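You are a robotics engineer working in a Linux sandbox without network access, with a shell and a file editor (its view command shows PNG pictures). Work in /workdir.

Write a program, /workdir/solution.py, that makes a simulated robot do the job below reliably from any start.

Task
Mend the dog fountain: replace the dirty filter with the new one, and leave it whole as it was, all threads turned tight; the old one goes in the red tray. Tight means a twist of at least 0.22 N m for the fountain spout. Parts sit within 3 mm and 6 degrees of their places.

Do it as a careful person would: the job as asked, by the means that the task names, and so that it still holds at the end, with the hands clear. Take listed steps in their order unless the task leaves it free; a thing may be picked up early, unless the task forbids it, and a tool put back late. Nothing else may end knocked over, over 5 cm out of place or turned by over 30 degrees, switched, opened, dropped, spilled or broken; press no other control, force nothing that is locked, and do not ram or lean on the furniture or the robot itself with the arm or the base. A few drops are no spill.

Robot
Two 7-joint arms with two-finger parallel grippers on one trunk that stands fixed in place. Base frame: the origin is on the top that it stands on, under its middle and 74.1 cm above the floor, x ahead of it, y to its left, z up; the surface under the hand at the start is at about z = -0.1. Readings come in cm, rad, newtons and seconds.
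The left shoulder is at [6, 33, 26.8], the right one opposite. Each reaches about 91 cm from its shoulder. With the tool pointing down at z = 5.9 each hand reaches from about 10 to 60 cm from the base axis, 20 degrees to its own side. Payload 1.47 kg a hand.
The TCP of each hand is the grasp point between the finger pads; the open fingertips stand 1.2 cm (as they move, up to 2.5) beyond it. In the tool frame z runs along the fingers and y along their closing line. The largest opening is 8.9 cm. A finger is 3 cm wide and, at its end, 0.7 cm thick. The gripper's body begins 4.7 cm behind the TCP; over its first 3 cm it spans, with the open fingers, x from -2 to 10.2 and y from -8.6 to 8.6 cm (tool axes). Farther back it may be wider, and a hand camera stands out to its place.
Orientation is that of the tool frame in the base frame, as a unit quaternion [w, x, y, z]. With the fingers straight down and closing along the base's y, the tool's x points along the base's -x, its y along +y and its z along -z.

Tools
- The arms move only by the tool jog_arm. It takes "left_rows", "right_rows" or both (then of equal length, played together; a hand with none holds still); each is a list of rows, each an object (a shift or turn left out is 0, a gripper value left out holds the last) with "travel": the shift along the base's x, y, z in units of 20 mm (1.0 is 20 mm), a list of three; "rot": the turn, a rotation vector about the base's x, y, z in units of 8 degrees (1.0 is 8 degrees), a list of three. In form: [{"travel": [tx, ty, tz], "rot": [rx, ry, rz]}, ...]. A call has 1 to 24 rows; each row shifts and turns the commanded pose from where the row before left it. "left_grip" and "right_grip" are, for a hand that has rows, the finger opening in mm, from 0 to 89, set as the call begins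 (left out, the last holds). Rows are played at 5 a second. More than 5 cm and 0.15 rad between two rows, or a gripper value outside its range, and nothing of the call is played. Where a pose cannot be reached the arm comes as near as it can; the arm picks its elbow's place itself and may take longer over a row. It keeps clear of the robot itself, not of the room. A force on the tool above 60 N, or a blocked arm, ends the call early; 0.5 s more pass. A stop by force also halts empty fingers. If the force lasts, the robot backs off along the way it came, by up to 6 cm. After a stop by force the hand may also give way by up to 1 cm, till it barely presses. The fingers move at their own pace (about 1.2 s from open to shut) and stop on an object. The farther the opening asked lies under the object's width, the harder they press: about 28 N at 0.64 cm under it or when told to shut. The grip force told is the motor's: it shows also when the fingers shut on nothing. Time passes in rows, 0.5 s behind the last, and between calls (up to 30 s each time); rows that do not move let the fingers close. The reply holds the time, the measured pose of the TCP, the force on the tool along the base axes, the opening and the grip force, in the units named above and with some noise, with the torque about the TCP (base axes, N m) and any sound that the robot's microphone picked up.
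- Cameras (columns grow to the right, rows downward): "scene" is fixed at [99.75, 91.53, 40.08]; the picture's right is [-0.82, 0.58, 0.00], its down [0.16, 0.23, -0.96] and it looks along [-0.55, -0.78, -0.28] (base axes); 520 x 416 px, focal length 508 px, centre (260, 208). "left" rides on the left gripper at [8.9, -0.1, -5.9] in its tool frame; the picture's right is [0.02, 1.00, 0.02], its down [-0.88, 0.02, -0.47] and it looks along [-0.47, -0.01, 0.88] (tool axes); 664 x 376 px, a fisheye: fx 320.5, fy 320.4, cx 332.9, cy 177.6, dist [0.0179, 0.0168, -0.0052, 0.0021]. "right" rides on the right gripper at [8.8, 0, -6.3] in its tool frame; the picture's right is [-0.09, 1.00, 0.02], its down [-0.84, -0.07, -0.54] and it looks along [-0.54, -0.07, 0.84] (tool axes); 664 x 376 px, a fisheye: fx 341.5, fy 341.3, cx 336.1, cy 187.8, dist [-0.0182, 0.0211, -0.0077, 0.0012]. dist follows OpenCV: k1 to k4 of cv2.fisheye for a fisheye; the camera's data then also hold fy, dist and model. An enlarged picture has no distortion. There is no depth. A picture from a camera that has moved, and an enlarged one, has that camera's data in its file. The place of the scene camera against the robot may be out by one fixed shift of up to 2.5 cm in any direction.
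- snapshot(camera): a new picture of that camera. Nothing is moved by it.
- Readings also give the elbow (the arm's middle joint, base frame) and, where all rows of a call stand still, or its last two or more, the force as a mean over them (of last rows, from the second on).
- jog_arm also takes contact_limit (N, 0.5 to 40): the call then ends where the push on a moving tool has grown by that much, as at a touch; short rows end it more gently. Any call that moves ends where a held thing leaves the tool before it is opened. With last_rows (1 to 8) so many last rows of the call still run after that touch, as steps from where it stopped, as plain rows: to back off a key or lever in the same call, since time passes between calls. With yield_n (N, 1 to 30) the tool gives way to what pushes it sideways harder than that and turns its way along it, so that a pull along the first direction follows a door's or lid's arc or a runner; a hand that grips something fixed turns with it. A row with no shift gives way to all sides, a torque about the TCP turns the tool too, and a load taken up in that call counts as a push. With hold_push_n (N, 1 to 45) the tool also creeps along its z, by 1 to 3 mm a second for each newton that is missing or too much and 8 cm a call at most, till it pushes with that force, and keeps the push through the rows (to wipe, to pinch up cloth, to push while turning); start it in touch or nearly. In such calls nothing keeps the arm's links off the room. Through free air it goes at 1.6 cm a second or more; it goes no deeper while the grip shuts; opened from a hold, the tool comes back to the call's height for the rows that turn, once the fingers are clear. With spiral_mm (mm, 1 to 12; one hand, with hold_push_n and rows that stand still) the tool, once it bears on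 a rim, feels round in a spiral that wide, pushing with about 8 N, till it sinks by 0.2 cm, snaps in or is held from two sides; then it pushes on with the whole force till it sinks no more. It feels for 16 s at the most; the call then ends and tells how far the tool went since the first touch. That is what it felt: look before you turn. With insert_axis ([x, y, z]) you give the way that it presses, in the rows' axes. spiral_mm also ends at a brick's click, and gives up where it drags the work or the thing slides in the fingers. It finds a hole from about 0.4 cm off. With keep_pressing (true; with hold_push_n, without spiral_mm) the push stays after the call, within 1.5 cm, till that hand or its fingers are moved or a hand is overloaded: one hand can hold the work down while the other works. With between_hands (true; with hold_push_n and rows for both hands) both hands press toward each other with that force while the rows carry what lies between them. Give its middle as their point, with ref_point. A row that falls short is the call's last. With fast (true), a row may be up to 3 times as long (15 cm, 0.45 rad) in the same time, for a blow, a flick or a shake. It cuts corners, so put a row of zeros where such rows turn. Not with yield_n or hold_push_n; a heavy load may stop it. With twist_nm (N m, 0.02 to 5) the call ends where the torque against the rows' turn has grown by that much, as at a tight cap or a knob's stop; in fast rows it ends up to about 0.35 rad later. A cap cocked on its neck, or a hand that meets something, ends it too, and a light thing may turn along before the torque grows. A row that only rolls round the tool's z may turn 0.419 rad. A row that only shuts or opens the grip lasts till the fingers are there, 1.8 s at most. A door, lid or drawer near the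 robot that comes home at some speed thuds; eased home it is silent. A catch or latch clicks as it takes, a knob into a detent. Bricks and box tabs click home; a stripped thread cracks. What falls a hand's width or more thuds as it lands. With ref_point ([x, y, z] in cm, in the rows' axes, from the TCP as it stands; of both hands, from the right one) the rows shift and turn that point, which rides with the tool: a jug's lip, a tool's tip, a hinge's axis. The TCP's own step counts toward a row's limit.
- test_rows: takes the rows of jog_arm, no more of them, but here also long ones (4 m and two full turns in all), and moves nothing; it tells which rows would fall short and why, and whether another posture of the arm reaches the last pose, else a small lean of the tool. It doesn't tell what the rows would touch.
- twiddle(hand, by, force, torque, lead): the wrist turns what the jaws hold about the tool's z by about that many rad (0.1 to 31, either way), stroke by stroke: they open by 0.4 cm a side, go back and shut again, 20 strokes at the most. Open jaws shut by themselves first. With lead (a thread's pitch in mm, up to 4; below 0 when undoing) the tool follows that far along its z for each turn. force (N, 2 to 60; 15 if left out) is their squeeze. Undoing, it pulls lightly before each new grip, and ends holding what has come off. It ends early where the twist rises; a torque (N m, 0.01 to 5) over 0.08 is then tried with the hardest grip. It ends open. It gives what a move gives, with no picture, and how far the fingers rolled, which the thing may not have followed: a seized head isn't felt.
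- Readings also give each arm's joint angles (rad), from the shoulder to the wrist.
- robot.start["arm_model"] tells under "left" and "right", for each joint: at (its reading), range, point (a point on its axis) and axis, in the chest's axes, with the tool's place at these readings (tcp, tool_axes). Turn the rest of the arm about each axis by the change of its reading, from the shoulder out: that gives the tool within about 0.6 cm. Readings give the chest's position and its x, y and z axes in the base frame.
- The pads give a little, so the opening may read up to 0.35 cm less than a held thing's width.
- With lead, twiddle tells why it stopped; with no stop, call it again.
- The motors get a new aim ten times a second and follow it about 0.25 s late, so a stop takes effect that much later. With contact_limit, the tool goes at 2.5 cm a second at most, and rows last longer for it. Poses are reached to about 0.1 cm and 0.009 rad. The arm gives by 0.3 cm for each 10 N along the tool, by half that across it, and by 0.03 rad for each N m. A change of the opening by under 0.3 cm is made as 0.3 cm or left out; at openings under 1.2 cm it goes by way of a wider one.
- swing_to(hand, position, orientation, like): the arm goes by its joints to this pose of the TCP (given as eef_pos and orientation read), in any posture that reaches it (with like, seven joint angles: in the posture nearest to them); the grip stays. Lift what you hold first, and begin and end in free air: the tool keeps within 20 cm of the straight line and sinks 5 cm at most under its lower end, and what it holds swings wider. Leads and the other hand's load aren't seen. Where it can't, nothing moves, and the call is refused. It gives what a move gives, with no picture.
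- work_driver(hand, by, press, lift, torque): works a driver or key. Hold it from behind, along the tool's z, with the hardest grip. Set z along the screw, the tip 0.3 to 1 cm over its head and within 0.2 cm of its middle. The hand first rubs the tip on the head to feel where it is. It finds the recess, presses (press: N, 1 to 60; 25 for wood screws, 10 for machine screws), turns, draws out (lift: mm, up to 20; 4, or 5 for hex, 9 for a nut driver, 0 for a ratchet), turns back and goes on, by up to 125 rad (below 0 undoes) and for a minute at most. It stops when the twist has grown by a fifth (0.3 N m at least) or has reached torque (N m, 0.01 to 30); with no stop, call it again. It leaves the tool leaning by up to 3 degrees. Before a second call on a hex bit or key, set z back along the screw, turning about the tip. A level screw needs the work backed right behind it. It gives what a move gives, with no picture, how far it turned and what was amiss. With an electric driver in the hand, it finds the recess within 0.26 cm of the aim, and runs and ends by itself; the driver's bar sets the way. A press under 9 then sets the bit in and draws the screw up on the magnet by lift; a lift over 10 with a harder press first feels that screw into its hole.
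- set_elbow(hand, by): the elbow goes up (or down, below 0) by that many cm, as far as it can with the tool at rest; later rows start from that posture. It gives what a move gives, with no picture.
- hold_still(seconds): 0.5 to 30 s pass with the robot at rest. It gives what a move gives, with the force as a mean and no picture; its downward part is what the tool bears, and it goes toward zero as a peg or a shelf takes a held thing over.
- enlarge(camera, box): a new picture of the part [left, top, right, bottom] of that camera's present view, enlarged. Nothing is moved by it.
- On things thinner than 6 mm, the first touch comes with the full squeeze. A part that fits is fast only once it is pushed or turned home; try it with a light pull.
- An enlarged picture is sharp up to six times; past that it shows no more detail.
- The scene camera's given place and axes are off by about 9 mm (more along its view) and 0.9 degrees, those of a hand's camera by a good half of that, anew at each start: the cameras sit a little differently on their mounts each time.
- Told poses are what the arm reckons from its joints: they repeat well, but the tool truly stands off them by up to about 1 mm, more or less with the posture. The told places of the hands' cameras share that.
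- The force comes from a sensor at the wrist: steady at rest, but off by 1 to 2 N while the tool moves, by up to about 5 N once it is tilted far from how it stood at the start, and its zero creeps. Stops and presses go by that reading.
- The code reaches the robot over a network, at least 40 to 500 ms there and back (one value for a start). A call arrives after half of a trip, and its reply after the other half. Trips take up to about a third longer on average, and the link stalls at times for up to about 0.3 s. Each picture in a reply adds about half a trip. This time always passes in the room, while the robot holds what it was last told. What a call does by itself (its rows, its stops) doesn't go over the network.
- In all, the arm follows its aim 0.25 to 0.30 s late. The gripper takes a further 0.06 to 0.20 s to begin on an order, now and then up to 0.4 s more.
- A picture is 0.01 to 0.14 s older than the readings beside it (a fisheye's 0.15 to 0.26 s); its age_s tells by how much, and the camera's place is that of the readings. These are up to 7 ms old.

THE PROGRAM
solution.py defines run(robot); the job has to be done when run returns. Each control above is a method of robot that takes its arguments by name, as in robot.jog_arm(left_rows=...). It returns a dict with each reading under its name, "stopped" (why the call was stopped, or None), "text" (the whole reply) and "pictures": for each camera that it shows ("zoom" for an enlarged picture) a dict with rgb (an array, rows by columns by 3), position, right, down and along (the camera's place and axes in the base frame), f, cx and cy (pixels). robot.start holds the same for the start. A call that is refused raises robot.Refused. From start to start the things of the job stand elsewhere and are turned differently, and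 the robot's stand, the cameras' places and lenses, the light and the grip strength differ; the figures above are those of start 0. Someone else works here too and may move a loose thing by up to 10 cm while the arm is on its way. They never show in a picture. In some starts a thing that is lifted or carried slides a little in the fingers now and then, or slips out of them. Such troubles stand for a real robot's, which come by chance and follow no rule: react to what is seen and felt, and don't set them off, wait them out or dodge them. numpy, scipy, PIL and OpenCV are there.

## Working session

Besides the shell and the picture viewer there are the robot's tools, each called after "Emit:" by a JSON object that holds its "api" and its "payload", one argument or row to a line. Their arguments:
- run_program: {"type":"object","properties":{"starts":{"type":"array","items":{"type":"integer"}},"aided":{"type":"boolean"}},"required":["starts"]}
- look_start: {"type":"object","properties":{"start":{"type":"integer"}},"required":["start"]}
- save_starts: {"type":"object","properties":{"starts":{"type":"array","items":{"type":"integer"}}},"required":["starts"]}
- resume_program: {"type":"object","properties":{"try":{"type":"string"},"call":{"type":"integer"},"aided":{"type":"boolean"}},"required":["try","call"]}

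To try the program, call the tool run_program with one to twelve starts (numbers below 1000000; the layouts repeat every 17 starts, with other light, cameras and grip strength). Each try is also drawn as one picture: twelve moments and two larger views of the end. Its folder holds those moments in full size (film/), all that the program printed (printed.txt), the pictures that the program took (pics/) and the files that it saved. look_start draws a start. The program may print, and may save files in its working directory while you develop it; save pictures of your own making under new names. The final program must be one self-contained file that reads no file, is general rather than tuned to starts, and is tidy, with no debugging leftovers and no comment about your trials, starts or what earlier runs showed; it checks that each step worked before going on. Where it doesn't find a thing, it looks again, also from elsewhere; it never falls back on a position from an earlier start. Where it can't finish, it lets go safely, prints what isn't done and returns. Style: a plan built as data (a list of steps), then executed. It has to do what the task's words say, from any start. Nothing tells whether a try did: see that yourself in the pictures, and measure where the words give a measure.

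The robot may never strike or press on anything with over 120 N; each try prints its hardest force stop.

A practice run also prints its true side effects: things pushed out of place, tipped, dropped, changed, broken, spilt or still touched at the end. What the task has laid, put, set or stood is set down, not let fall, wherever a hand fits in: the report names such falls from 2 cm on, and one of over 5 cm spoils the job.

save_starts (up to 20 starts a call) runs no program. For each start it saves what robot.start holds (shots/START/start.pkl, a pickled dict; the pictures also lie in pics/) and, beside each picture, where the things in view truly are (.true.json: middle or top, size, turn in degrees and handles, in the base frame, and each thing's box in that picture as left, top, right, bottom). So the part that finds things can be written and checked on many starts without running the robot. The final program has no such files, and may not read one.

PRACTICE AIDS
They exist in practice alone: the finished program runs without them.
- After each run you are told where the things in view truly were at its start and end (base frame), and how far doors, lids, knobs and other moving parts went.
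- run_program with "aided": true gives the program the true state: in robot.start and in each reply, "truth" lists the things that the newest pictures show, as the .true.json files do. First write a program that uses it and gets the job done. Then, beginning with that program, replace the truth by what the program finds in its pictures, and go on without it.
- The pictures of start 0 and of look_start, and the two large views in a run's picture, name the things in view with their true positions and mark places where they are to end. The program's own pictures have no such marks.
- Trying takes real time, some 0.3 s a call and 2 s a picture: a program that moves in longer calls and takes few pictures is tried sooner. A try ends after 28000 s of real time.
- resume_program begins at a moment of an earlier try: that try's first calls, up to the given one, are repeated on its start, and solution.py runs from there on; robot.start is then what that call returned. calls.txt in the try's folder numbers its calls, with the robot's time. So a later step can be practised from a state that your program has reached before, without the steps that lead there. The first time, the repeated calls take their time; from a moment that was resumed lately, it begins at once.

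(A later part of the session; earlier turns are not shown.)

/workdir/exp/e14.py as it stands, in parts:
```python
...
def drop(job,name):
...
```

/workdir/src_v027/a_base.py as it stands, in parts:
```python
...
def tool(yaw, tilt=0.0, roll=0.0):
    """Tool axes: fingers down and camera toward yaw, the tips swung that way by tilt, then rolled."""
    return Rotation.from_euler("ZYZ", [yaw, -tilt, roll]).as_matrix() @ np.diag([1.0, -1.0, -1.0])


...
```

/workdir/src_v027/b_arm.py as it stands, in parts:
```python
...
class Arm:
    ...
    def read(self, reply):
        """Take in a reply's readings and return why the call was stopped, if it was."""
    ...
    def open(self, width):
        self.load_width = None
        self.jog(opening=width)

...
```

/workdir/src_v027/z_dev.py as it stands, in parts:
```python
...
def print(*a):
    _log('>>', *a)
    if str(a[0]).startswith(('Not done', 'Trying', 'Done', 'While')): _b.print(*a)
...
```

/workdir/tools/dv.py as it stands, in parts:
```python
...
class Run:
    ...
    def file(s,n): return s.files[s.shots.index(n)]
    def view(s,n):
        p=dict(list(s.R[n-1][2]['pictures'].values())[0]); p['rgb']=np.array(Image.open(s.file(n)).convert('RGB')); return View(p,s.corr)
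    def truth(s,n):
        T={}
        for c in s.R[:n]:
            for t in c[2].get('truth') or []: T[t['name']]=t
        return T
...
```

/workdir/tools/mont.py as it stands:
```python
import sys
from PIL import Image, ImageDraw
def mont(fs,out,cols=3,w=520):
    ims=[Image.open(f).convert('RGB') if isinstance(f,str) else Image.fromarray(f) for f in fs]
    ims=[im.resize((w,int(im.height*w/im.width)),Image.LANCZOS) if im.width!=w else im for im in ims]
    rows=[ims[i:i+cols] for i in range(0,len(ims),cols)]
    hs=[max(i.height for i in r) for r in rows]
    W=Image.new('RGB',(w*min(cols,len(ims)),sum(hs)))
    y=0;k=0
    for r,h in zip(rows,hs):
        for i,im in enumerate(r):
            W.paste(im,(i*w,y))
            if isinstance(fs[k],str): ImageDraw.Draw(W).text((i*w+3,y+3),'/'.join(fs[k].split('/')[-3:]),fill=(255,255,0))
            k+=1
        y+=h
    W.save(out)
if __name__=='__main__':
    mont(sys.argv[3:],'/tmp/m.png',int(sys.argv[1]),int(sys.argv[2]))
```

Emit:
{"api": "run_program", "payload": {
  "starts": [0,1,2,4,5,6,7,9,11,16],
  "aided": true
}}

```text
start 0: the program ran to its end; ended at 341 s after 173 calls; force stops 0; side effects: fountain dirty was dropped, not set down; picture: runs/028_start0/film.png
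truly, at the start (base frame, cm): fountain bowl middle [57.9, 28.3, 5.9], turned -166.0 degrees; new filter middle [83.3, 19.3, 2.0], turned -120.0 degrees; filter cage middle [57.9, 28.3, 5.7], turned -166.0 degrees; drinking dish middle [57.9, 28.3, 8.9], turned -166.0 degrees; fountain spout middle [57.9, 28.3, 11.7], turned -113.0 degrees; dirty filter middle [57.9, 28.3, 5.4], turned -166.0 degrees; fountain scrap top [17.2, 13.4, 0.3], turned -168.0 degrees; dog fountain leaflet middle [54.2, 1.8, 13.2], turned -171.0 degrees; red tray middle [17.2, 13.4, 1.6], turned -168.0 degrees; yellow t-shirt middle [61.4, -24.2, 3.1], its own corners (two of the hem, then the upper outer ends) [[60.5, -16.3, 0.1], [61.8, -23.5, 0.1], [51.9, -29.7, 0.0], [68.8, -18.3, 0.0]], the middle of its top edge [59.7, -32.7, 0.4], 20% lying open
truly, at the end (base frame, cm): fountain bowl middle [57.5, 28.2, 5.9], turned -164.0 degrees; new filter middle [71.4, 21.5, 1.6], turned -36.0 degrees; filter cage middle [52.1, 28.8, 3.3], turned -107.0 degrees; drinking dish middle [39.4, 34.7, 1.2], turned -145.0 degrees; fountain spout middle [46.9, 27.0, 1.3], turned 68.0 degrees; dirty filter middle [42.9, 25.6, 1.6], turned -163.0 degrees; fountain scrap top [17.2, 13.4, 0.3], turned -168.0 degrees; green parts tray middle [89.5, 17.2, 0.5], turned -177.0 degrees; dog fountain leaflet middle [54.2, 1.8, 13.2], turned -171.0 degrees
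spout [46.9 27.   1.3] 0 d 10.7
dish [39.4 34.7  1.2] 0 d 19.2
cage [52.1 28.8  3.3] 90 d 5.5
dirty filter [42.9 25.6  1.6] 0 d 14.9
new filter [71.4 21.5  1.6] 180 d 15.4

start 1: the program ran to its end; ended at 351 s after 189 calls; force stops 0; side effects: fountain dirty was dropped, not set down; picture: runs/028_start1/film.png
truly, at the start (base frame, cm): fountain bowl middle [43.9, 20.5, 6.4], turned 149.0 degrees; new filter middle [72.4, -5.5, 1.9], turned 113.0 degrees; filter cage middle [43.9, 20.5, 6.1], turned 149.0 degrees; drinking dish middle [43.9, 20.5, 9.7], turned 149.0 degrees; fountain spout middle [43.9, 20.5, 12.9], turned 81.0 degrees; dirty filter middle [43.9, 20.5, 5.8], turned 149.0 degrees; fountain scrap top [9.2, 13.8, -0.1], turned -176.0 degrees; dog fountain leaflet middle [33.3, -10.0, 12.8], turned 169.0 degrees
truly, at the end (base frame, cm): 
spout [32.2 11.5  1.2] 90 d 14.6
dish [62.9 23.2  0.9] 0 d 19.8
cage [61.7  4.6  1.8] 180 d 24.8
dirty filter [30.7 16.3  1.5] 0 d 13.4
new filter [67.1 -1.4 20.9] 0 d 32.8

start 2: the program ran to its end; ended at 369 s after 187 calls; force stops 0; side effects: fountain dirty was dropped, not set down; picture: runs/028_start2/film.png
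truly, at the start (base frame, cm): fountain bowl middle [45.6, 24.5, 5.9], turned -167.0 degrees; new filter middle [81.6, 3.1, 1.9], turned 139.0 degrees; filter cage middle [45.6, 24.5, 5.6], turned -167.0 degrees; drinking dish middle [45.6, 24.5, 8.9], turned -167.0 degrees; fountain spout middle [45.6, 24.5, 11.5], turned -167.0 degrees; dirty filter middle [45.6, 24.5, 5.3], turned -167.0 degrees; fountain scrap top [17.7, 9.3, 0.2], turned -177.0 degrees; dog fountain leaflet middle [48.5, -7.3, 13.0], turned -178.0 degrees; red tray middle [17.7, 9.3, 1.6], turned -177.0 degrees; yellow t-shirt middle [56.2, -31.4, 3.0], its own corners (two of the hem, then the upper outer ends) [[55.5, -23.5, -0.1], [56.5, -30.7, -0.1], [46.5, -36.6, -0.1], [63.7, -25.7, -0.1]], the middle of its top edge [54.2, -39.8, 0.3], 20% lying open
truly, at the end (base frame, cm): fountain bowl middle [45.6, 24.4, 5.9], turned -167.0 degrees; new filter middle [83.1, 7.7, 1.9], turned 21.0 degrees; filter cage middle [57.9, 26.8, 1.8], turned 133.0 degrees; drinking dish middle [70.1, 26.2, 1.0], turned -139.0 degrees; fountain spout middle [15.3, 25.2, 1.2], turned -129.0 degrees; dirty filter middle [20.8, 11.5, 1.9], turned -28.0 degrees; fountain scrap top [17.7, 9.3, 0.2], turned -177.0 degrees; green parts tray middle [84.3, 6.5, 0.4], turned -156.0 degrees; dog fountain leaflet middle [48.5, -7.3, 13.0], turned -178.0 degrees; folded green t-shirt middle [91.9, -30.7, 2.9], turned 3.0 degrees
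spout [15.3 25.2  1.2] 180 d 30.4
dish [70.1 26.2  1. ] 0 d 24.4
cage [57.9 26.8  1.8] 0 d 12.4
dirty filter [20.8 11.5  1.9] 180 d 28.1
new filter [83.1  7.7  1.9] 180 d 41.0

start 4: the program ran to its end; ended at 342 s after 190 calls; force stops 0; side effects: fountain dirty was dropped, not set down; fountain dish was dropped, not set down; fountain filter was dropped, not set down; fountain spout was dropped, not set down; picture: runs/028_start4/film.png
truly, at the start (base frame, cm): fountain bowl middle [49.5, 21.1, 5.8], turned 172.0 degrees; new filter middle [83.9, 10.2, 1.3], turned 125.0 degrees; filter cage middle [49.5, 21.1, 5.5], turned 172.0 degrees; drinking dish middle [49.5, 21.1, 9.1], turned 172.0 degrees; fountain spout middle [49.5, 21.1, 12.1], turned 43.0 degrees; dirty filter middle [49.5, 21.1, 5.2], turned 172.0 degrees; fountain scrap top [27.9, 15.0, -0.5], turned -151.0 degrees; dog fountain leaflet middle [49.1, -9.4, 12.3], turned 173.0 degrees; red tray middle [27.9, 15.0, 0.9], turned -151.0 degrees; yellow t-shirt middle [53.2, -32.0, 2.2], its own corners (two of the hem, then the upper outer ends) [[53.9, -24.1, -0.8], [53.7, -31.4, -0.8], [42.7, -35.4, -0.8], [61.6, -27.7, -0.8]], the middle of its top edge [49.7, -39.9, -0.4], 20% lying open
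truly, at the end (base frame, cm): fountain bowl middle [49.1, 21.1, 5.8], turned 175.0 degrees; new filter middle [74.0, 10.2, 1.0], turned -38.0 degrees; filter cage middle [55.2, 22.5, 2.9], turned -93.0 degrees; drinking dish middle [31.4, 31.9, 0.4], turned 178.0 degrees; fountain spout middle [63.9, 16.3, 0.6], turned 158.0 degrees; dirty filter middle [26.1, 17.8, 2.1], turned 134.0 degrees; fountain scrap top [27.6, 14.7, -0.5], turned -152.0 degrees; green parts tray middle [89.3, 7.4, -0.4], turned 161.0 degrees; dog fountain leaflet middle [49.1, -9.4, 12.3], turned 173.0 degrees
spout [63.9 16.3  0.6] 0 d 15.4
dish [31.4 31.9  0.4] 0 d 20.8
cage [55.2 22.5  2.9] 90 d 6.1
dirty filter [26.1 17.8  2.1] 90 d 23.4
new filter [74.  10.2  1. ] 180 d 27.1

start 5: the program ran to its end; ended at 327 s after 191 calls; force stops 0; side effects: fountain dirty was dropped, not set down; fountain filter was dropped, not set down; picture: runs/028_start5/film.png
truly, at the start (base frame, cm): fountain bowl middle [53.7, 23.5, 6.6], turned 160.0 degrees; new filter middle [81.8, 10.1, 2.2], turned 150.0 degrees; filter cage middle [53.7, 23.5, 6.3], turned 160.0 degrees; drinking dish middle [53.7, 23.5, 9.8], turned 160.0 degrees; fountain spout middle [53.7, 23.5, 12.7], turned 160.0 degrees; dirty filter middle [53.7, 23.5, 6.0], turned 160.0 degrees; fountain scrap top [17.9, 14.0, 0.4], turned 161.0 degrees; dog fountain leaflet middle [46.1, -8.2, 13.2], turned 175.0 degrees; red tray middle [17.9, 14.0, 1.6], turned 161.0 degrees; yellow t-shirt middle [55.6, -30.4, 3.2], its own corners (two of the hem, then the upper outer ends) [[55.9, -22.5, 0.1], [56.1, -29.7, 0.1], [45.4, -34.4, 0.1], [63.8, -25.6, 0.1]], the middle of its top edge [52.7,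 -38.5, 0.5], 20% lying open
truly, at the end (base frame, cm): fountain bowl middle [53.9, 23.4, 6.6], turned 159.0 degrees; new filter middle [67.7, 16.6, 1.9], turned 110.0 degrees; filter cage middle [39.5, 23.5, 3.3], turned 166.0 degrees; drinking dish middle [36.9, 27.0, 1.3], turned 156.0 degrees; fountain spout middle [60.2, 24.3, 2.2], turned -130.0 degrees; dirty filter middle [14.3, 13.5, 2.2], turned 48.0 degrees; fountain scrap top [17.8, 14.0, 0.4], turned 161.0 degrees; green parts tray middle [87.2, 11.0, 0.6], turned -178.0 degrees; dog fountain leaflet middle [46.1, -8.2, 13.2], turned 175.0 degrees
spout [60.2 24.3  2.2] 180 d 6.3
dish [36.9 27.   1.3] 0 d 17.4
cage [39.5 23.5  3.3] 19 d 14.4
dirty filter [14.3 13.5  2.2] 180 d 40.9
new filter [67.7 16.6  1.9] 0 d 15.5

start 6: the program ran to its end; ended at 370 s after 195 calls; force stops 0; side effects: fountain dirty was dropped, not set down; fountain dish was dropped, not set down; picture: runs/028_start6/film.png
truly, at the start (base frame, cm): fountain bowl middle [49.9, 18.2, 6.8], turned 130.0 degrees; new filter middle [86.8, 1.9, 2.2], turned 102.0 degrees; filter cage middle [49.9, 18.2, 6.4], turned 130.0 degrees; drinking dish middle [49.9, 18.2, 10.1], turned 130.0 degrees; fountain spout middle [49.9, 18.2, 13.0], turned 130.0 degrees; dirty filter middle [49.9, 18.2, 6.1], turned 130.0 degrees; fountain scrap top [14.1, 11.0, 0.4], turned 172.0 degrees; dog fountain leaflet middle [52.0, -12.7, 13.2], turned 177.0 degrees
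truly, at the end (base frame, cm): fountain bowl middle [50.6, 17.8, 6.8], turned 127.0 degrees; new filter middle [72.5, 1.1, 1.9], turned 106.0 degrees; filter cage middle [56.9, 18.7, 3.8], turned -94.0 degrees; drinking dish middle [33.2, 23.3, 1.3], turned 147.0 degrees; fountain spout middle [66.2, 22.0, 1.6], turned 130.0 degrees; dirty filter middle [33.7, 2.1, 1.9], turned 179.0 degrees; fountain scrap top [14.1, 11.0, 0.4], turned 172.0 degrees; green parts tray middle [90.0, 2.8, 0.5], turned 177.0 degrees; dog fountain leaflet middle [52.0, -12.7, 13.2], turned 177.0 degrees
spout [66.2 22.   1.6] 90 d 16.1
dish [33.2 23.3  1.3] 0 d 18.2
cage [56.9 18.7  3.8] 90 d 6.3
dirty filter [33.7  2.1  1.9] 0 d 23.2
new filter [72.5  1.1  1.9] 0 d 27.6

start 7: the program ran to its end; ended at 350 s after 170 calls; force stops 0; side effects: fountain dirty was dropped, not set down; fountain spout was dropped, not set down; picture: runs/028_start7/film.png
truly, at the start (base frame, cm): fountain bowl middle [51.1, 14.8, 5.6], turned 137.0 degrees; new filter middle [78.1, 2.8, 1.7], turned -60.0 degrees; filter cage middle [51.1, 14.8, 5.3], turned 137.0 degrees; drinking dish middle [51.1, 14.8, 8.5], turned 137.0 degrees; fountain spout middle [51.1, 14.8, 11.2], turned 64.0 degrees; dirty filter middle [51.1, 14.8, 5.0], turned 137.0 degrees; fountain scrap top [16.8, 18.2, 0.0], turned -174.0 degrees; dog fountain leaflet middle [32.9, -13.8, 12.9], turned 168.0 degrees; red tray middle [16.8, 18.2, 1.3], turned -174.0 degrees
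truly, at the end (base frame, cm): fountain bowl middle [50.9, 14.9, 5.6], turned 139.0 degrees; new filter middle [67.6, 7.7, 1.3], turned -62.0 degrees; filter cage middle [36.0, 17.5, 1.6], turned 140.0 degrees; drinking dish middle [34.5, 30.4, 0.8], turned 137.0 degrees; fountain spout middle [62.6, 19.7, 1.0], turned -13.0 degrees; dirty filter middle [29.2, 6.0, 1.3], turned 150.0 degrees; green parts tray middle [83.2, -0.8, 0.2], turned 166.0 degrees; dog fountain leaflet middle [32.9, -13.8, 12.9], turned 168.0 degrees
spout [62.6 19.7  1. ] 180 d 12.6
dish [34.5 30.4  0.8] 0 d 22.6
cage [36.  17.5  1.6] 0 d 15.1
dirty filter [29.2  6.   1.3] 180 d 23.5
new filter [67.6  7.7  1.3] 0 d 18.2

start 9: the program ran to its end; ended at 383 s after 193 calls; force stops 0; side effects: fountain dirty was dropped, not set down; fountain cage was dropped, not set down; picture: runs/028_start9/film.png
truly, at the start (base frame, cm): fountain bowl middle [49.3, 14.8, 6.9], turned 146.0 degrees; new filter middle [85.0, -1.6, 2.3], turned 176.0 degrees; filter cage middle [49.3, 14.8, 6.6], turned 146.0 degrees; drinking dish middle [49.3, 14.8, 10.2], turned 146.0 degrees; fountain spout middle [49.3, 14.8, 13.3], turned -113.0 degrees; dirty filter middle [49.3, 14.8, 6.2], turned 146.0 degrees; fountain scrap top [17.0, 7.6, 0.3], turned 170.0 degrees; dog fountain leaflet middle [49.0, -18.9, 13.2], turned 166.0 degrees; red tray middle [17.0, 7.6, 1.7], turned 170.0 degrees
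truly, at the end (base frame, cm): fountain bowl middle [49.2, 14.7, 6.9], turned 148.0 degrees; new filter middle [66.2, 3.0, 2.6], turned 81.0 degrees; filter cage middle [63.2, 11.3, 2.2], turned 173.0 degrees; drinking dish middle [31.1, 24.1, 1.4], turned 163.0 degrees; fountain spout middle [70.9, 22.8, 1.7], turned 134.0 degrees; dirty filter middle [13.8, 6.8, 2.3], turned 48.0 degrees; fountain scrap top [17.0, 7.6, 0.3], turned 170.0 degrees; dog fountain leaflet middle [49.0, -18.9, 13.2], turned 166.0 degrees; green parts tray middle [91.4, -3.0, 0.5], turned 170.0 degrees
spout [70.9 22.8  1.7] 90 d 23.1
dish [31.1 24.1  1.4] 0 d 20.5
cage [63.2 11.3  2.2] 0 d 14.3
dirty filter [13.8  6.8  2.3] 180 d 36.3
new filter [66.2  3.   2.6] 90 d 20.5

start 11: the program ran to its end; ended at 315 s after 176 calls; force stops 0; side effects: fountain dirty was dropped, not set down; fountain filter was dropped, not set down; picture: runs/028_start11/film.png
truly, at the start (base frame, cm): fountain bowl middle [48.8, 27.8, 6.0], turned -173.0 degrees; new filter middle [77.4, 28.4, 1.9], turned 72.0 degrees; filter cage middle [48.8, 27.8, 5.7], turned -173.0 degrees; drinking dish middle [48.8, 27.8, 8.9], turned -173.0 degrees; fountain spout middle [48.8, 27.8, 11.6], turned -81.0 degrees; dirty filter middle [48.8, 27.8, 5.4], turned -173.0 degrees; fountain scrap top [17.5, 12.4, 0.3], turned -164.0 degrees; dog fountain leaflet middle [52.4, -0.7, 13.1], turned -167.0 degrees; red tray middle [17.5, 12.4, 1.7], turned -164.0 degrees
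truly, at the end (base frame, cm): fountain bowl middle [48.8, 27.7, 6.0], turned -173.0 degrees; new filter middle [65.4, 26.5, 2.2], turned 0.0 degrees; filter cage middle [36.8, 30.9, 1.8], turned -151.0 degrees; drinking dish middle [20.6, 31.4, 1.1], turned -169.0 degrees; fountain spout middle [66.4, 45.4, 1.4], turned 133.0 degrees; dirty filter middle [26.5, 19.8, 1.6], turned -167.0 degrees; fountain scrap top [17.5, 12.4, 0.3], turned -164.0 degrees; green parts tray middle [83.8, 27.2, 0.4], turned -178.0 degrees; dog fountain leaflet middle [52.4, -0.7, 13.1], turned -167.0 degrees; play board middle [64.0, 12.2, -20.8], turned -169.0 degrees
spout [66.4 45.4  1.4] 90 d 24.8
dish [20.6 31.4  1.1] 0 d 28.4
cage [36.8 30.9  1.8] 0 d 12.4
dirty filter [26.5 19.8  1.6] 0 d 23.8
new filter [65.4 26.5  2.2] 90 d 16.6

start 16: the program ran to its end; ended at 318 s after 177 calls; force stops 0; side effects: fountain dirty was dropped, not set down; fountain filter was dropped, not set down; picture: runs/028_start16/film.png
truly, at the start (base frame, cm): fountain bowl middle [52.1, 27.0, 6.3], turned 152.0 degrees; new filter middle [83.6, 12.5, 2.1], turned 77.0 degrees; filter cage middle [52.1, 27.0, 6.0], turned 152.0 degrees; drinking dish middle [52.1, 27.0, 9.4], turned 152.0 degrees; fountain spout middle [52.1, 27.0, 12.3], turned 31.0 degrees; dirty filter middle [52.1, 27.0, 5.7], turned 152.0 degrees; fountain scrap top [16.3, 15.4, 0.3], turned -166.0 degrees; dog fountain leaflet middle [52.0, -2.9, 13.1], turned -179.0 degrees; red tray middle [16.3, 15.4, 1.7], turned -166.0 degrees
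truly, at the end (base frame, cm): fountain bowl middle [51.7, 26.9, 6.3], turned 154.0 degrees; new filter middle [65.0, 21.0, 1.7], turned -17.0 degrees; filter cage middle [34.8, 15.4, 2.0], turned -126.0 degrees; drinking dish middle [30.4, 28.4, 1.2], turned 165.0 degrees; fountain spout middle [57.9, 25.2, 2.0], turned 171.0 degrees; dirty filter middle [33.0, 32.2, 3.1], turned 109.0 degrees; green parts tray middle [86.6, 16.2, 0.5], turned -160.0 degrees; dog fountain leaflet middle [52.0, -2.9, 13.1], turned -179.0 degrees
spout [57.9 25.2  2. ] 180 d 6.5
dish [30.4 28.4  1.2] 0 d 21.3
cage [34.8 15.4  2. ] 0 d 20.5
dirty filter [33.  32.2  3.1] 62 d 19.4
new filter [65.  21.   1.7] 180 d 14.6
```

```bash
cd /workdir
cat > tools/mkdrop.py <<'E'
exec(open('/workdir/tools/dv.py').read())
TN={'spout':'fountain spout','dish':'drinking dish','cage':'filter cage'}
D=[]
for d in sorted(glob.glob('/workdir/runs/028*')):
    R=Run(d); L=R.log.split('\n')
    def pk(n):
        v=R.view(n); return dict(n=n,pic={k:x for k,x in v.picture.items() if k!='rgb'},file=R.file(n),corr=R.corr)
    first=None
    for i,l in enumerate(L):
        if '>> SHOT' in l:
            name=l.split('SHOT ')[1]; j=i+1
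            while j<len(L) and 'enlarge' not in L[j] and 'SHOT' not in L[j]: j+=1
            if j==len(L) or 'SHOT' in L[j]: continue
            n=int(L[j].split()[0]); first=first or n
            T=R.truth(n)[TN.get(name,name)]
            if T['centre'][2]>15: continue
            looks=[k for k in R.shots if k<first-1 and R.R[k-1][1]['camera']=='left'][-4:]
            D.append(dict(run=d[-3:],part=name,scale=R.scale,foot=R.foot,T=T,zoom=pk(n),wide=pk(n-1),looks=[pk(k) for k in looks]))
pickle.dump(D,open('/tmp/drop.pkl','wb')); print(len(D),D[0]['T'])
mont([x['zoom']['file'] for x in D if x['part']!='dish' and (x['T']['tilt']>5 or x['part']=='dirty filter')],'/tmp/a.png',8,165)
E
python3 tools/mkdrop.py
```

```text
49 {'name': 'fountain spout', 'centre': [46.9, 27.0, 1.3], 'size': [3.0, 3.0, 2.7], 'yaw': 68.0, 'tilt': 0, 'foot_top_z': [-0.1, 2.7]}
```

View /tmp/a.png

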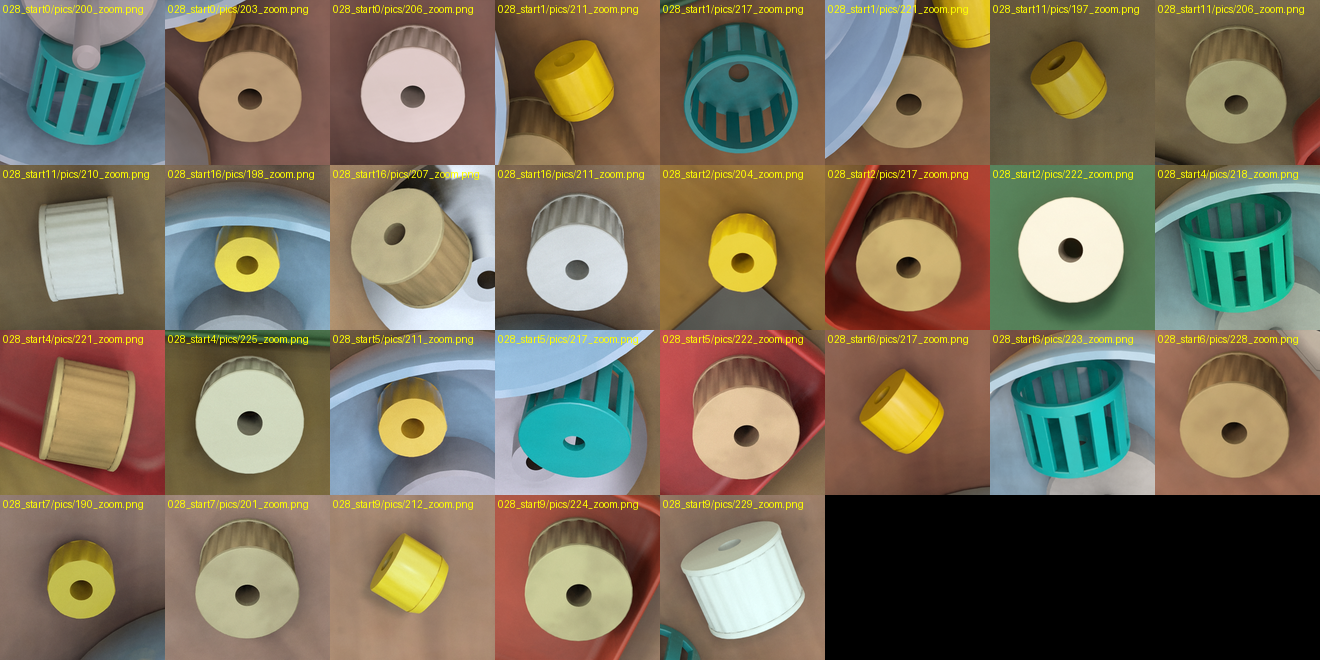

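```bash
cd /workdir && ls && cat build.sh && wc -l src/* exp/fit.py && cat src/a_base.py
```

```text
__pycache__
build.sh
exp
pics
runs
shots
solution.py
src
src_old
src_v027
start0
tools
#!/bin/sh
cd /workdir
if [ "$1" = final ]; then cat src/a_base.py src/b_arm.py src/c_job.py > solution.py; else cat src/a_base.py src/b_arm.py src/c_job.py src/z_dev.py $2 > solution.py; fi
python3 -m py_compile solution.py
  339 src/a_base.py
  118 src/b_arm.py
  669 src/c_job.py
   70 src/z_dev.py
   76 exp/fit.py
 1272 total
"""Replace the filter of the dog fountain.

The left hand looks and handles the parts; the right hand steadies the bowl.
Lengths are in cm, angles in rad, forces in N and twists in N m, all in the base frame.
"""
from dataclasses import dataclass, replace
from itertools import chain
from typing import Callable

import cv2
import numpy as np
from scipy import ndimage
from scipy.optimize import least_squares
from scipy.spatial.transform import Rotation

UP = np.array([0.0, 0.0, 1.0])
ZERO = np.zeros(3)
DEG = np.pi / 180
SHOULDER = {"left": np.array([6.0, 33.0, 26.8]), "right": np.array([6.0, -33.0, 26.8])}
HAND_LENGTH, WRIST_OFFSET = 24.7, 7.6  # from the TCP to the wrist, along and across the tool's z
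WRIST_RANGE = (14.5, 64.3)  # from the shoulder
TILTS = np.arange(-25, 46) * DEG  # at which the left tool works on the table
LIGHT, BLUE = (0.5, 0.5, 0.0), (-1.0, 0.0, 1.0)  # weights of red, green and blue


def yellow(red, green, blue):
    return np.minimum(red, green) - blue - np.abs(red - green)


def white(red, green, blue):
    return np.minimum(np.minimum(red, green), blue)


def teal(red, green, blue):
    return np.minimum(green, 1.3 * blue) - red - np.maximum(blue - green, 0)


def tan(red, green, blue):
    return np.clip(4 * (green - blue), 0, np.minimum(red, green))


@dataclass(frozen=True)
class Part:
    """A round part that is stacked on the fountain's stem."""
    name: str
    tint: Callable  # how strongly a colour speaks for it
    hole: float     # radius of the dark hole in its top
    radius: float   # radius where the fingers take it
    span: float     # largest radius
    height: float
    seat: float     # height of its top over the table in the whole fountain
    push: float     # most force with which it is brought down the stem
    above: float    # how far over its top the TCP stands when it is gripped

    def scaled(self, scale):
        sizes = ("hole", "radius", "span", "height", "seat")
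        return replace(self, **{key: getattr(self, key) * scale for key in sizes})


# The fountain's proportions; its actual scale is measured.
PARTS = {part.name: part for part in (
    Part("spout", yellow, 0.297, 1.6, 1.6, 2.9, 13.7, 7, 0.2),
    Part("dish", white, 0.572, 1.4, 6.8, 2.6, 10.8, 4, 0.8),
    Part("cage", teal, 0.572, 2.9, 2.9, 4.2, 8.2, 4, 0.5),
    Part("dirty filter", tan, 0.572, 2.45, 2.45, 3.6, 7.6, 30, 0.1),
    Part("new filter", white, 0.572, 2.45, 2.45, 3.6, 7.6, 30, 0.2),
)}
RIM_RADIUS, RIM_WIDTH, RIM_HEIGHT = 10.44, 0.45, 6.15
STEM_HEIGHT = 12.8
PITCH = 0.2
TRAY_FLOOR = 0.4
FINE_STEP, MAP_STEP = 0.1, 0.4  # of the grids on which parts are sought and the table is mapped


class Failed(Exception):
    """A step did not have the effect that it should."""


# ---------------------------------------------------------------- geometry

def heading(angle):
    """Level unit vector(s) at the given angle(s) from the base's x."""
    return np.stack([np.cos(angle), np.sin(angle), np.zeros_like(angle)], axis=-1)


def bearing(point, side="left"):
    """Direction in which a point lies from a shoulder."""
    away = point - SHOULDER[side]
    return np.arctan2(away[1], away[0])


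def at_height(point, z):
    return np.array([point[0], point[1], z])


def level_distance(a, b):
    return np.linalg.norm((a - b)[..., :2], axis=-1)


def tool(yaw, tilt=0.0, roll=0.0):
    """Tool axes: fingers down and camera toward yaw, the tips swung that way by tilt, then rolled."""
    return Rotation.from_euler("ZYZ", [yaw, -tilt, roll]).as_matrix() @ np.diag([1.0, -1.0, -1.0])


def overreach(pos, rot):
    """By how much a pose is too far out for the left arm, or too near (below 0)."""
    back = pos - HAND_LENGTH * rot[:, 2] - SHOULDER["left"]
    across = back - (back @ rot[:, 2]) * rot[:, 2]
    wrist = back - WRIST_OFFSET * across / np.linalg.norm(across)
    span = np.hypot(*wrist[:2])
    return span - np.clip(span, *np.sqrt(np.maximum(np.square(WRIST_RANGE) - wrist[2] ** 2, 0)))


def within_reach(pos, rot):
    return pos - overreach(pos, rot) * heading(bearing(pos))


def reaching(point, tilt, lead):
    """The pose of the left tool, tilted outward, whose spot lead beyond the TCP lies right under a point."""
    yaw = bearing(point)
    return point - lead * max(np.sin(tilt), 0) * heading(yaw), tool(yaw, tilt)


def best_tilt(point, lead, wanted=0.0):
    """The tilt nearest to the wanted one at which a point is reached."""
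    for tilt in sorted([wanted, *TILTS], key=lambda tilt: abs(tilt - wanted)):
        if overreach(*reaching(point, tilt, lead)) == 0:
            return tilt
    raise Failed("the place is out of reach")


def fingertip(width):
    """How far the fingertips stand beyond the TCP at an opening."""
    return np.sqrt(5.5 ** 2 - (width / 2 - 0.9) ** 2) - 3.0


def level_grid(centre, half, step):
    """Points of a level square round centre; the first index runs along x."""
    ticks = np.arange(-round(half / step), round(half / step) + 1) * step
    x, y = np.meshgrid(ticks, ticks, indexing="ij")
    return centre + np.stack([x, y, np.zeros_like(x)], axis=-1)


def best_point(grid, score):
    return grid.reshape(-1, 3)[score.argmax()]


def intersect(sightings):
    """The point nearest to all lines (eye, point), and by how much the worst misses it."""
    eyes = [eye for eye, _ in sightings]
    ways = [(point - eye) / np.linalg.norm(point - eye) for eye, point in sightings]
    across = [np.eye(3) - np.outer(way, way) for way in ways]
    best = np.linalg.lstsq(sum(across), sum(a @ eye for a, eye in zip(across, eyes)), rcond=None)[0]
    return best, max(np.linalg.norm(a @ (best - eye)) for a, eye in zip(across, eyes))


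# ------------------------------------------------------------------ vision

class View:
    """A picture, with its camera's place and axes corrected by a shift and a turn."""

    def __init__(self, picture, correction):
        self.picture = picture
        told = np.array([picture[key] for key in ("right", "down", "along")]).T
        self.eye = np.array(picture["position"]) + told @ correction[:3]
        self.axes = told @ Rotation.from_rotvec(correction[3:]).as_matrix()

    def project(self, points):
        lens = self.picture
        x, y, z = np.moveaxis((points - self.eye) @ self.axes, -1, 0)
        if lens.get("model") == "fisheye":
            off_axis = np.hypot(x, y) + 1e-9
            angle = np.arctan2(off_axis, z)
            gain = angle * np.polyval([*lens["dist"][::-1], 1.0], np.minimum(angle, 1.4) ** 2) / off_axis
            fy = lens["fy"]
        else:
            gain, fy = 1 / np.maximum(z, 1e-3), lens["f"]
        return np.stack([lens["cx"] + lens["f"] * gain * x, lens["cy"] + fy * gain * y], axis=-1)

    def colours(self, points):
        """The colours in which a 2-D array of points appears; NaN outside the picture."""
        pixels = (self.project(points) - 0.5).astype(np.float32)
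        return cv2.remap(self.picture["rgb"].astype(np.float32), pixels, None, cv2.INTER_LINEAR,
                         borderValue=(np.nan,) * 3)

    def slide(self, point, z):
        """The point at height z that appears where the given one does."""
        return self.eye + (point - self.eye) * (z - self.eye[2]) / (point[2] - self.eye[2])


@dataclass
class Circle:
    centre: np.ndarray
    radius: float
    oval: float     # by how much the radius is longer along the line of sight, and shorter across it
    support: float  # share of its round on which an edge lies


def fit_circle(view, centre, radius, slack, give=0.1, wall=0.0, hole=False):
    """The level circle within slack of a guess that lies on edges of the picture.

    give is the share by which the radius may be off.
    With wall, the circle is the outer of two edges that far apart.
    With hole, it is darker inside than outside, and may come out oval.
    """
    ways = heading(np.linspace(0, 2 * np.pi, 360, endpoint=False))
    spokes = ways.reshape(-1, 5, 3).mean(axis=1)
    basis = np.c_[spokes[:, :2], np.ones(len(spokes))]
    pixel = np.linalg.norm(centre - view.eye) / view.picture["f"]
    step = max(pixel / 2, 0.008)

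    def edges(band, step):
        offsets = np.arange(-round(band / step), round(band / step) + 1) * step
        total = 0.0
        for edge in {radius, radius - wall}:
            rings = view.colours(centre + ways[:, None] * np.maximum(edge + offsets, 0)[:, None])
            rings = rings.reshape(len(spokes), 5, -1, 3).mean(axis=1)
            slope = np.nan_to_num(ndimage.gaussian_filter1d(rings, 1.5, axis=1, order=1, mode="nearest"))
            total += np.sqrt(np.maximum(slope @ LIGHT, 0) if hole else np.linalg.norm(slope, axis=2))
        return offsets, total

    while slack > 2 * step:
        coarse = max(step, slack / 10)
        offsets, strength = edges(2.5 * slack, coarse)
        ticks = np.linspace(-slack, slack, 15)
        trials = np.stack(np.meshgrid(ticks, ticks, ticks * min(1, give * radius / slack)), -1).reshape(-1, 3)
        index = np.clip(np.rint((trials @ basis.T - offsets[0]) / coarse).astype(int), 0, len(offsets) - 1)
        best = trials[strength[np.arange(len(spokes)), index].sum(axis=1).argmax()]
        centre, radius, slack = centre + at_height(best, 0), radius + best[2], slack / 4

    offsets, strength = edges(max(7 * step, 0.2 * radius * hole), step)
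    weight = (strength / (strength.max(axis=1, keepdims=True) + 1e-9)) ** 12
    seen = strength.max(axis=1) > max(0.4 * np.percentile(strength.max(axis=1), 75), 0.7)
    if seen.sum() < 12:
        return Circle(centre, radius, 0.0, 0.0)
    found = weight[seen] @ offsets / weight[seen].sum(axis=1)
    along = spokes @ (view.eye - centre) / level_distance(view.eye, centre)
    basis = np.c_[basis, 2 * along ** 2 - 1]
    limits = np.array([np.inf, np.inf, give * radius, 0.2 * radius if hole else 1e-6])
    fit = least_squares(lambda x: basis[seen] @ x - found, np.zeros(4), bounds=(-limits, limits),
                        loss="cauchy", f_scale=step)
    support = np.sum(np.abs(fit.fun) < 2 * step) / len(spokes)
    return Circle(centre + at_height(fit.x, 0), radius + fit.x[2], fit.x[3], support)


def ring_mean(image, inner, outer):
    """Mean of an image over a ring round each pixel; NaN where most of the ring is unseen."""
    size = int(np.ceil(outer))
    distance = np.hypot(*np.mgrid[-size:size + 1, -size:size + 1])
    kernel = ((distance >= inner) & (distance <= outer)).astype(np.float32)
    kernel /= kernel.sum()
    total, seen = (cv2.filter2D(layer.astype(np.float32), -1, kernel, borderType=cv2.BORDER_CONSTANT)
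                   for layer in (np.nan_to_num(image), np.isfinite(image)))
    return np.where(seen > 0.6, total / np.maximum(seen, 0.6), np.nan)


def peaks(grid, score, least, count):
    """The points of a grid at which a score peaks, best first."""
    found = (score == ndimage.maximum_filter(score, 21)) & (score > least)
    return grid[found][np.argsort(-score[found])[:count]]


def hole_contrast(view, part, grid):
    """By what share each point is darker than an even face round it, for a hole of the part's size."""
    light = view.colours(grid) @ LIGHT
    zone = (1.4 * part.hole / FINE_STEP, 0.8 * part.radius / FINE_STEP)
    face = ring_mean(light, *zone)
    mottle = np.sqrt(np.maximum(ring_mean(light ** 2, *zone) - face ** 2, 0))
    return np.nan_to_num((face - mottle - ring_mean(light, 0, 0.7 * part.hole / FINE_STEP)) / (face + 20))


def find_tops(view, part, z):
    """Places at height z that look like the top of a standing part, best first."""
    grid = level_grid(at_height(view.eye, z), 40, FINE_STEP)
    tint = part.tint(*np.moveaxis(view.colours(grid - 0.4 * part.height * UP), -1, 0))
    edge = part.span + 0.2 * part.height
    body = ring_mean(tint, 0, 0.9 * part.span / FINE_STEP) - ring_mean(tint, edge / FINE_STEP, (edge + 1) / FINE_STEP)
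    return peaks(grid, np.nan_to_num(body) * np.clip(hole_contrast(view, part, grid) / 0.2, 0, 1), 15, 4)


def find_hole(view, part, near):
    """The hole in a part's top, as an enlarged view shows it at the height of a point near it, or None."""
    grid = level_grid(near, 4, FINE_STEP)
    for spot in peaks(grid, hole_contrast(view, part, grid), 0.03, 3):
        hole = fit_circle(view, spot, part.hole, 0.25, give=0.3, hole=True)
        if hole.support > 0.7:
            return hole
    return None


def find_top(view, part, near):
    """Where a part's top is, by the size of its hole, and how far it leans toward the camera; or None."""
    hole = find_hole(view, part, near)
    if hole is None:
        return None
    across = hole.radius - hole.oval
    ray = (hole.centre - view.eye) * part.hole / across
    slope = np.arcsin(-ray[2] / np.linalg.norm(ray))
    lean = np.arcsin(min(np.sin(slope) * (hole.radius + hole.oval) / across, 1)) - slope
    return view.eye + ray, lean if slope < 75 * DEG else 0.0


def shades(view, grid):
    """Redness, yellowness and brightness of points, as logarithms: a colour cast only shifts them."""
    red, green, blue = np.moveaxis(np.log(cv2.GaussianBlur(view.colours(grid), (3, 3), 0) + 8), -1, 0)
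    return np.stack([red - green, (red + green) / 2 - blue, (red + green) / 2], axis=-1)


def bare_ground(views, grid, foot, inner, outer):
    """Which points of the grid join the ground in a ring round foot and, in some view, have its colour."""
    ring = (level_distance(grid, foot) > inner) & (level_distance(grid, foot) < outer)
    bare = np.zeros(ring.shape, bool)
    for view in views:
        shade = shades(view, grid)
        sample = shade[ring & np.isfinite(shade[..., 0])]
        if len(sample) > 50:
            warm = sample[:, 0] + sample[:, 1]
            ground = np.median(sample[warm >= np.percentile(warm, 30)], axis=0)
            bare |= np.linalg.norm((shade - ground) / (0.13, 0.22, 0.7), axis=-1) < 1
    labels = ndimage.label(ndimage.median_filter(bare, 5))[0]
    return labels == np.bincount(labels[ring], minlength=2)[1:].argmax() + 1


def find_tray(view, z):
    """The middle of the best red square of a tray's size at height z, or None."""
    step = 0.2
    grid = level_grid(view.slide(view.eye + view.axes[:, 2], z), 40, step)
    redness = np.nan_to_num(shades(view, grid)[..., 0])
    strongest = cv2.blur(redness, (25, 25)).max()
    best, middle = 0.6, None
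    for share in (0.6, 0.75):
        mask = ndimage.binary_opening(redness > max(share * strongest, 0.45), iterations=2)
        for outline in cv2.findContours(mask.astype(np.uint8), cv2.RETR_EXTERNAL, cv2.CHAIN_APPROX_SIMPLE)[0]:
            (column, row), sides, _ = cv2.minAreaRect(outline)
            short, long = np.sort(sides) * step
            squareness = cv2.contourArea(cv2.convexHull(outline)) * step ** 2 / max(long, 1) ** 2
            if short > 8 and long < 20 and squareness > best:
                best, middle = squareness, grid[0, 0] + step * np.array([row, column, 0])
    return middle
```

```bash
cd /workdir && cat src/b_arm.py
```

```text
# -------------------------------------------------------------------- arms

class Arm:
    """One arm: its newest readings, its moves and its camera."""

    def __init__(self, robot, side):
        self.robot, self.side = robot, side
        self.load_width = None
        self.read(robot.start)
        self.correction = np.zeros(6)
        self.lens = robot.start["pictures"][side]
        self.lens_pose = (self.pos, self.rot)

    def read(self, reply):
        """Take in a reply's readings and return why the call was stopped, if it was."""
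        own = {key.partition("_")[2]: value for key, value in reply.items() if key.startswith(self.side + "_")}
        self.pos = np.array(own["eef_pos"], float)
        self.rot = Rotation.from_quat(np.roll(own["orientation"], -1)).as_matrix()
        self.force = np.array(own.get("mean force", own["wrist_force"]))
        self.width, self.joints = own["width"], own["joint angles"]
        if self.load_width and self.width < self.load_width - 0.8:
            self.load_width = None
            raise Failed("the part slipped out of the fingers")
        if "out of reach" in reply.get("text", ""):
            raise Failed(f"the {self.side} hand can't get to its place")
        return reply.get("stopped")

    def jog(self, shift=ZERO, turn=ZERO, step=3.0, arc=0.14, rest=0, opening=None, **options):
        """Shift and turn the tool by rows of at most step and arc, then stand still for rest rows."""
        count = int(np.ceil(max(np.linalg.norm(shift) / step, np.linalg.norm(turn) / arc, 1)))
        row = {"travel": (shift / count / 2).tolist(), "rot": (turn / count / (8 * DEG)).tolist()}
        rows = [row] * count + [{}] * rest
        if opening is not None:
            options[self.side + "_grip"] = float(np.clip(10 * opening, 0, 89))
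        for first in range(0, len(rows), 24):
            stopped = self.read(self.robot.jog_arm(**{self.side + "_rows": rows[first:first + 24]}, **options))
            if stopped:
                return stopped
        return None

    def head_for(self, pos, rot=None, **options):
        turn = ZERO if rot is None else Rotation.from_matrix(rot @ self.rot.T).as_rotvec()
        roll = self.joints[6] + turn[2] - bearing(pos, self.side) + bearing(self.pos, self.side)
        if rot is not None and abs(self.joints[6]) > 1 and abs(roll) > 3:
            self.jog(turn=-self.joints[6] * UP)  # the short way round would run into the wrist's stop
            turn = Rotation.from_matrix(rot @ self.rot.T).as_rotvec()
        return self.jog(pos - self.pos, turn, **options)

    def move(self, pos, rot=None, exact=False, **options):
        """Go straight to a pose, and fail if it isn't reached."""
        stopped = self.head_for(pos, rot, rest=0 if exact else 2, **options)
        if np.linalg.norm(pos - self.pos) > (0.5 if exact else 1.5):
            raise Failed(f"the {self.side} hand did not get to its place ({stopped or 'out of reach'})")
        if exact:
            self.head_for(pos, rot, rest=2)

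    def touch(self, shift, force, step=0.4):
        """Shift the tool gently till it meets that force; tell whether it did."""
        return bool(self.jog(shift, step=step, contact_limit=force))

    def push_down(self, z, force, step=0.4):
        """Lower the tool to a height, easing it past snags with that force; tell whether it got there."""
        while self.pos[2] > z + 0.1 and self.touch((z - self.pos[2]) * UP, force, step):
            snag = self.pos[2]
            self.jog(rest=2, hold_push_n=force, insert_axis=[0, 0, -1])
            if snag - self.pos[2] < 0.2:
                return False
        return True

    def land(self, z, force):
        """Lower the tool till it bears, slowly near the height where it should; return how much higher it is."""
        if self.push_down(z + 0.6, force):
            for push in sorted({min(force, 8), force}):
                if self.pos[2] > z + 0.25:
                    self.push_down(z - 0.8, push, step=0.12)
        return self.pos[2] - z

    def swing(self, pos, rot, roll=0.0):
        """Go to a pose by the joints, into the posture with the elbow up."""
        like = [-bearing(pos, self.side), 0, 0, 1.8, 0, 1.2, roll]
        if self.side == "right":
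            like[0] *= -1
        self.read(self.robot.swing_to(hand=self.side, position=pos.tolist(), like=[float(q) for q in like],
                                      orientation=np.roll(Rotation.from_matrix(rot).as_quat(), 1).tolist()))

    def open(self, width):
        self.load_width = None
        self.jog(opening=width)

    def close_on(self, width, tolerance=0.45):
        """Grip with full force, and fail unless the fingers stop at about that width."""
        self.jog(opening=0, rest=1)
        if abs(self.width + 0.15 - width) > tolerance:
            raise Failed(f"the {self.side} fingers stopped at {self.width} cm, not at {width:.1f}")
        self.load_width = self.width

    def camera(self, pos=None, rot=None):
        """The camera's geometry at a pose of the tool, by default the present one."""
        pos, rot = (self.pos, self.rot) if pos is None else (pos, rot)
        turn = rot @ self.lens_pose[1].T
        moved = {key: turn @ self.lens[key] for key in ("right", "down", "along")}
        moved["position"] = pos + turn @ (self.lens["position"] - self.lens_pose[0])
        return View({**self.lens, **moved}, self.correction)

    def look(self):
        return View(self.robot.snapshot(camera=self.side)["pictures"][self.side], self.correction)

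    def zoom(self, point, radius):
        """An enlarged view of what lies within radius of a point."""
        camera = self.camera()
        half = max(radius * self.lens["f"] / np.linalg.norm(point - camera.eye), 40)
        size = np.array(self.lens["rgb"].shape[1::-1])
        half = min(half, size[1] / 2)
        middle = np.clip(camera.project(point), half, size - half)
        box = [int(edge) for edge in (*(middle - half), *(middle + half))]
        return View(self.robot.enlarge(camera=self.side, box=box)["pictures"]["zoom"], self.correction)
```

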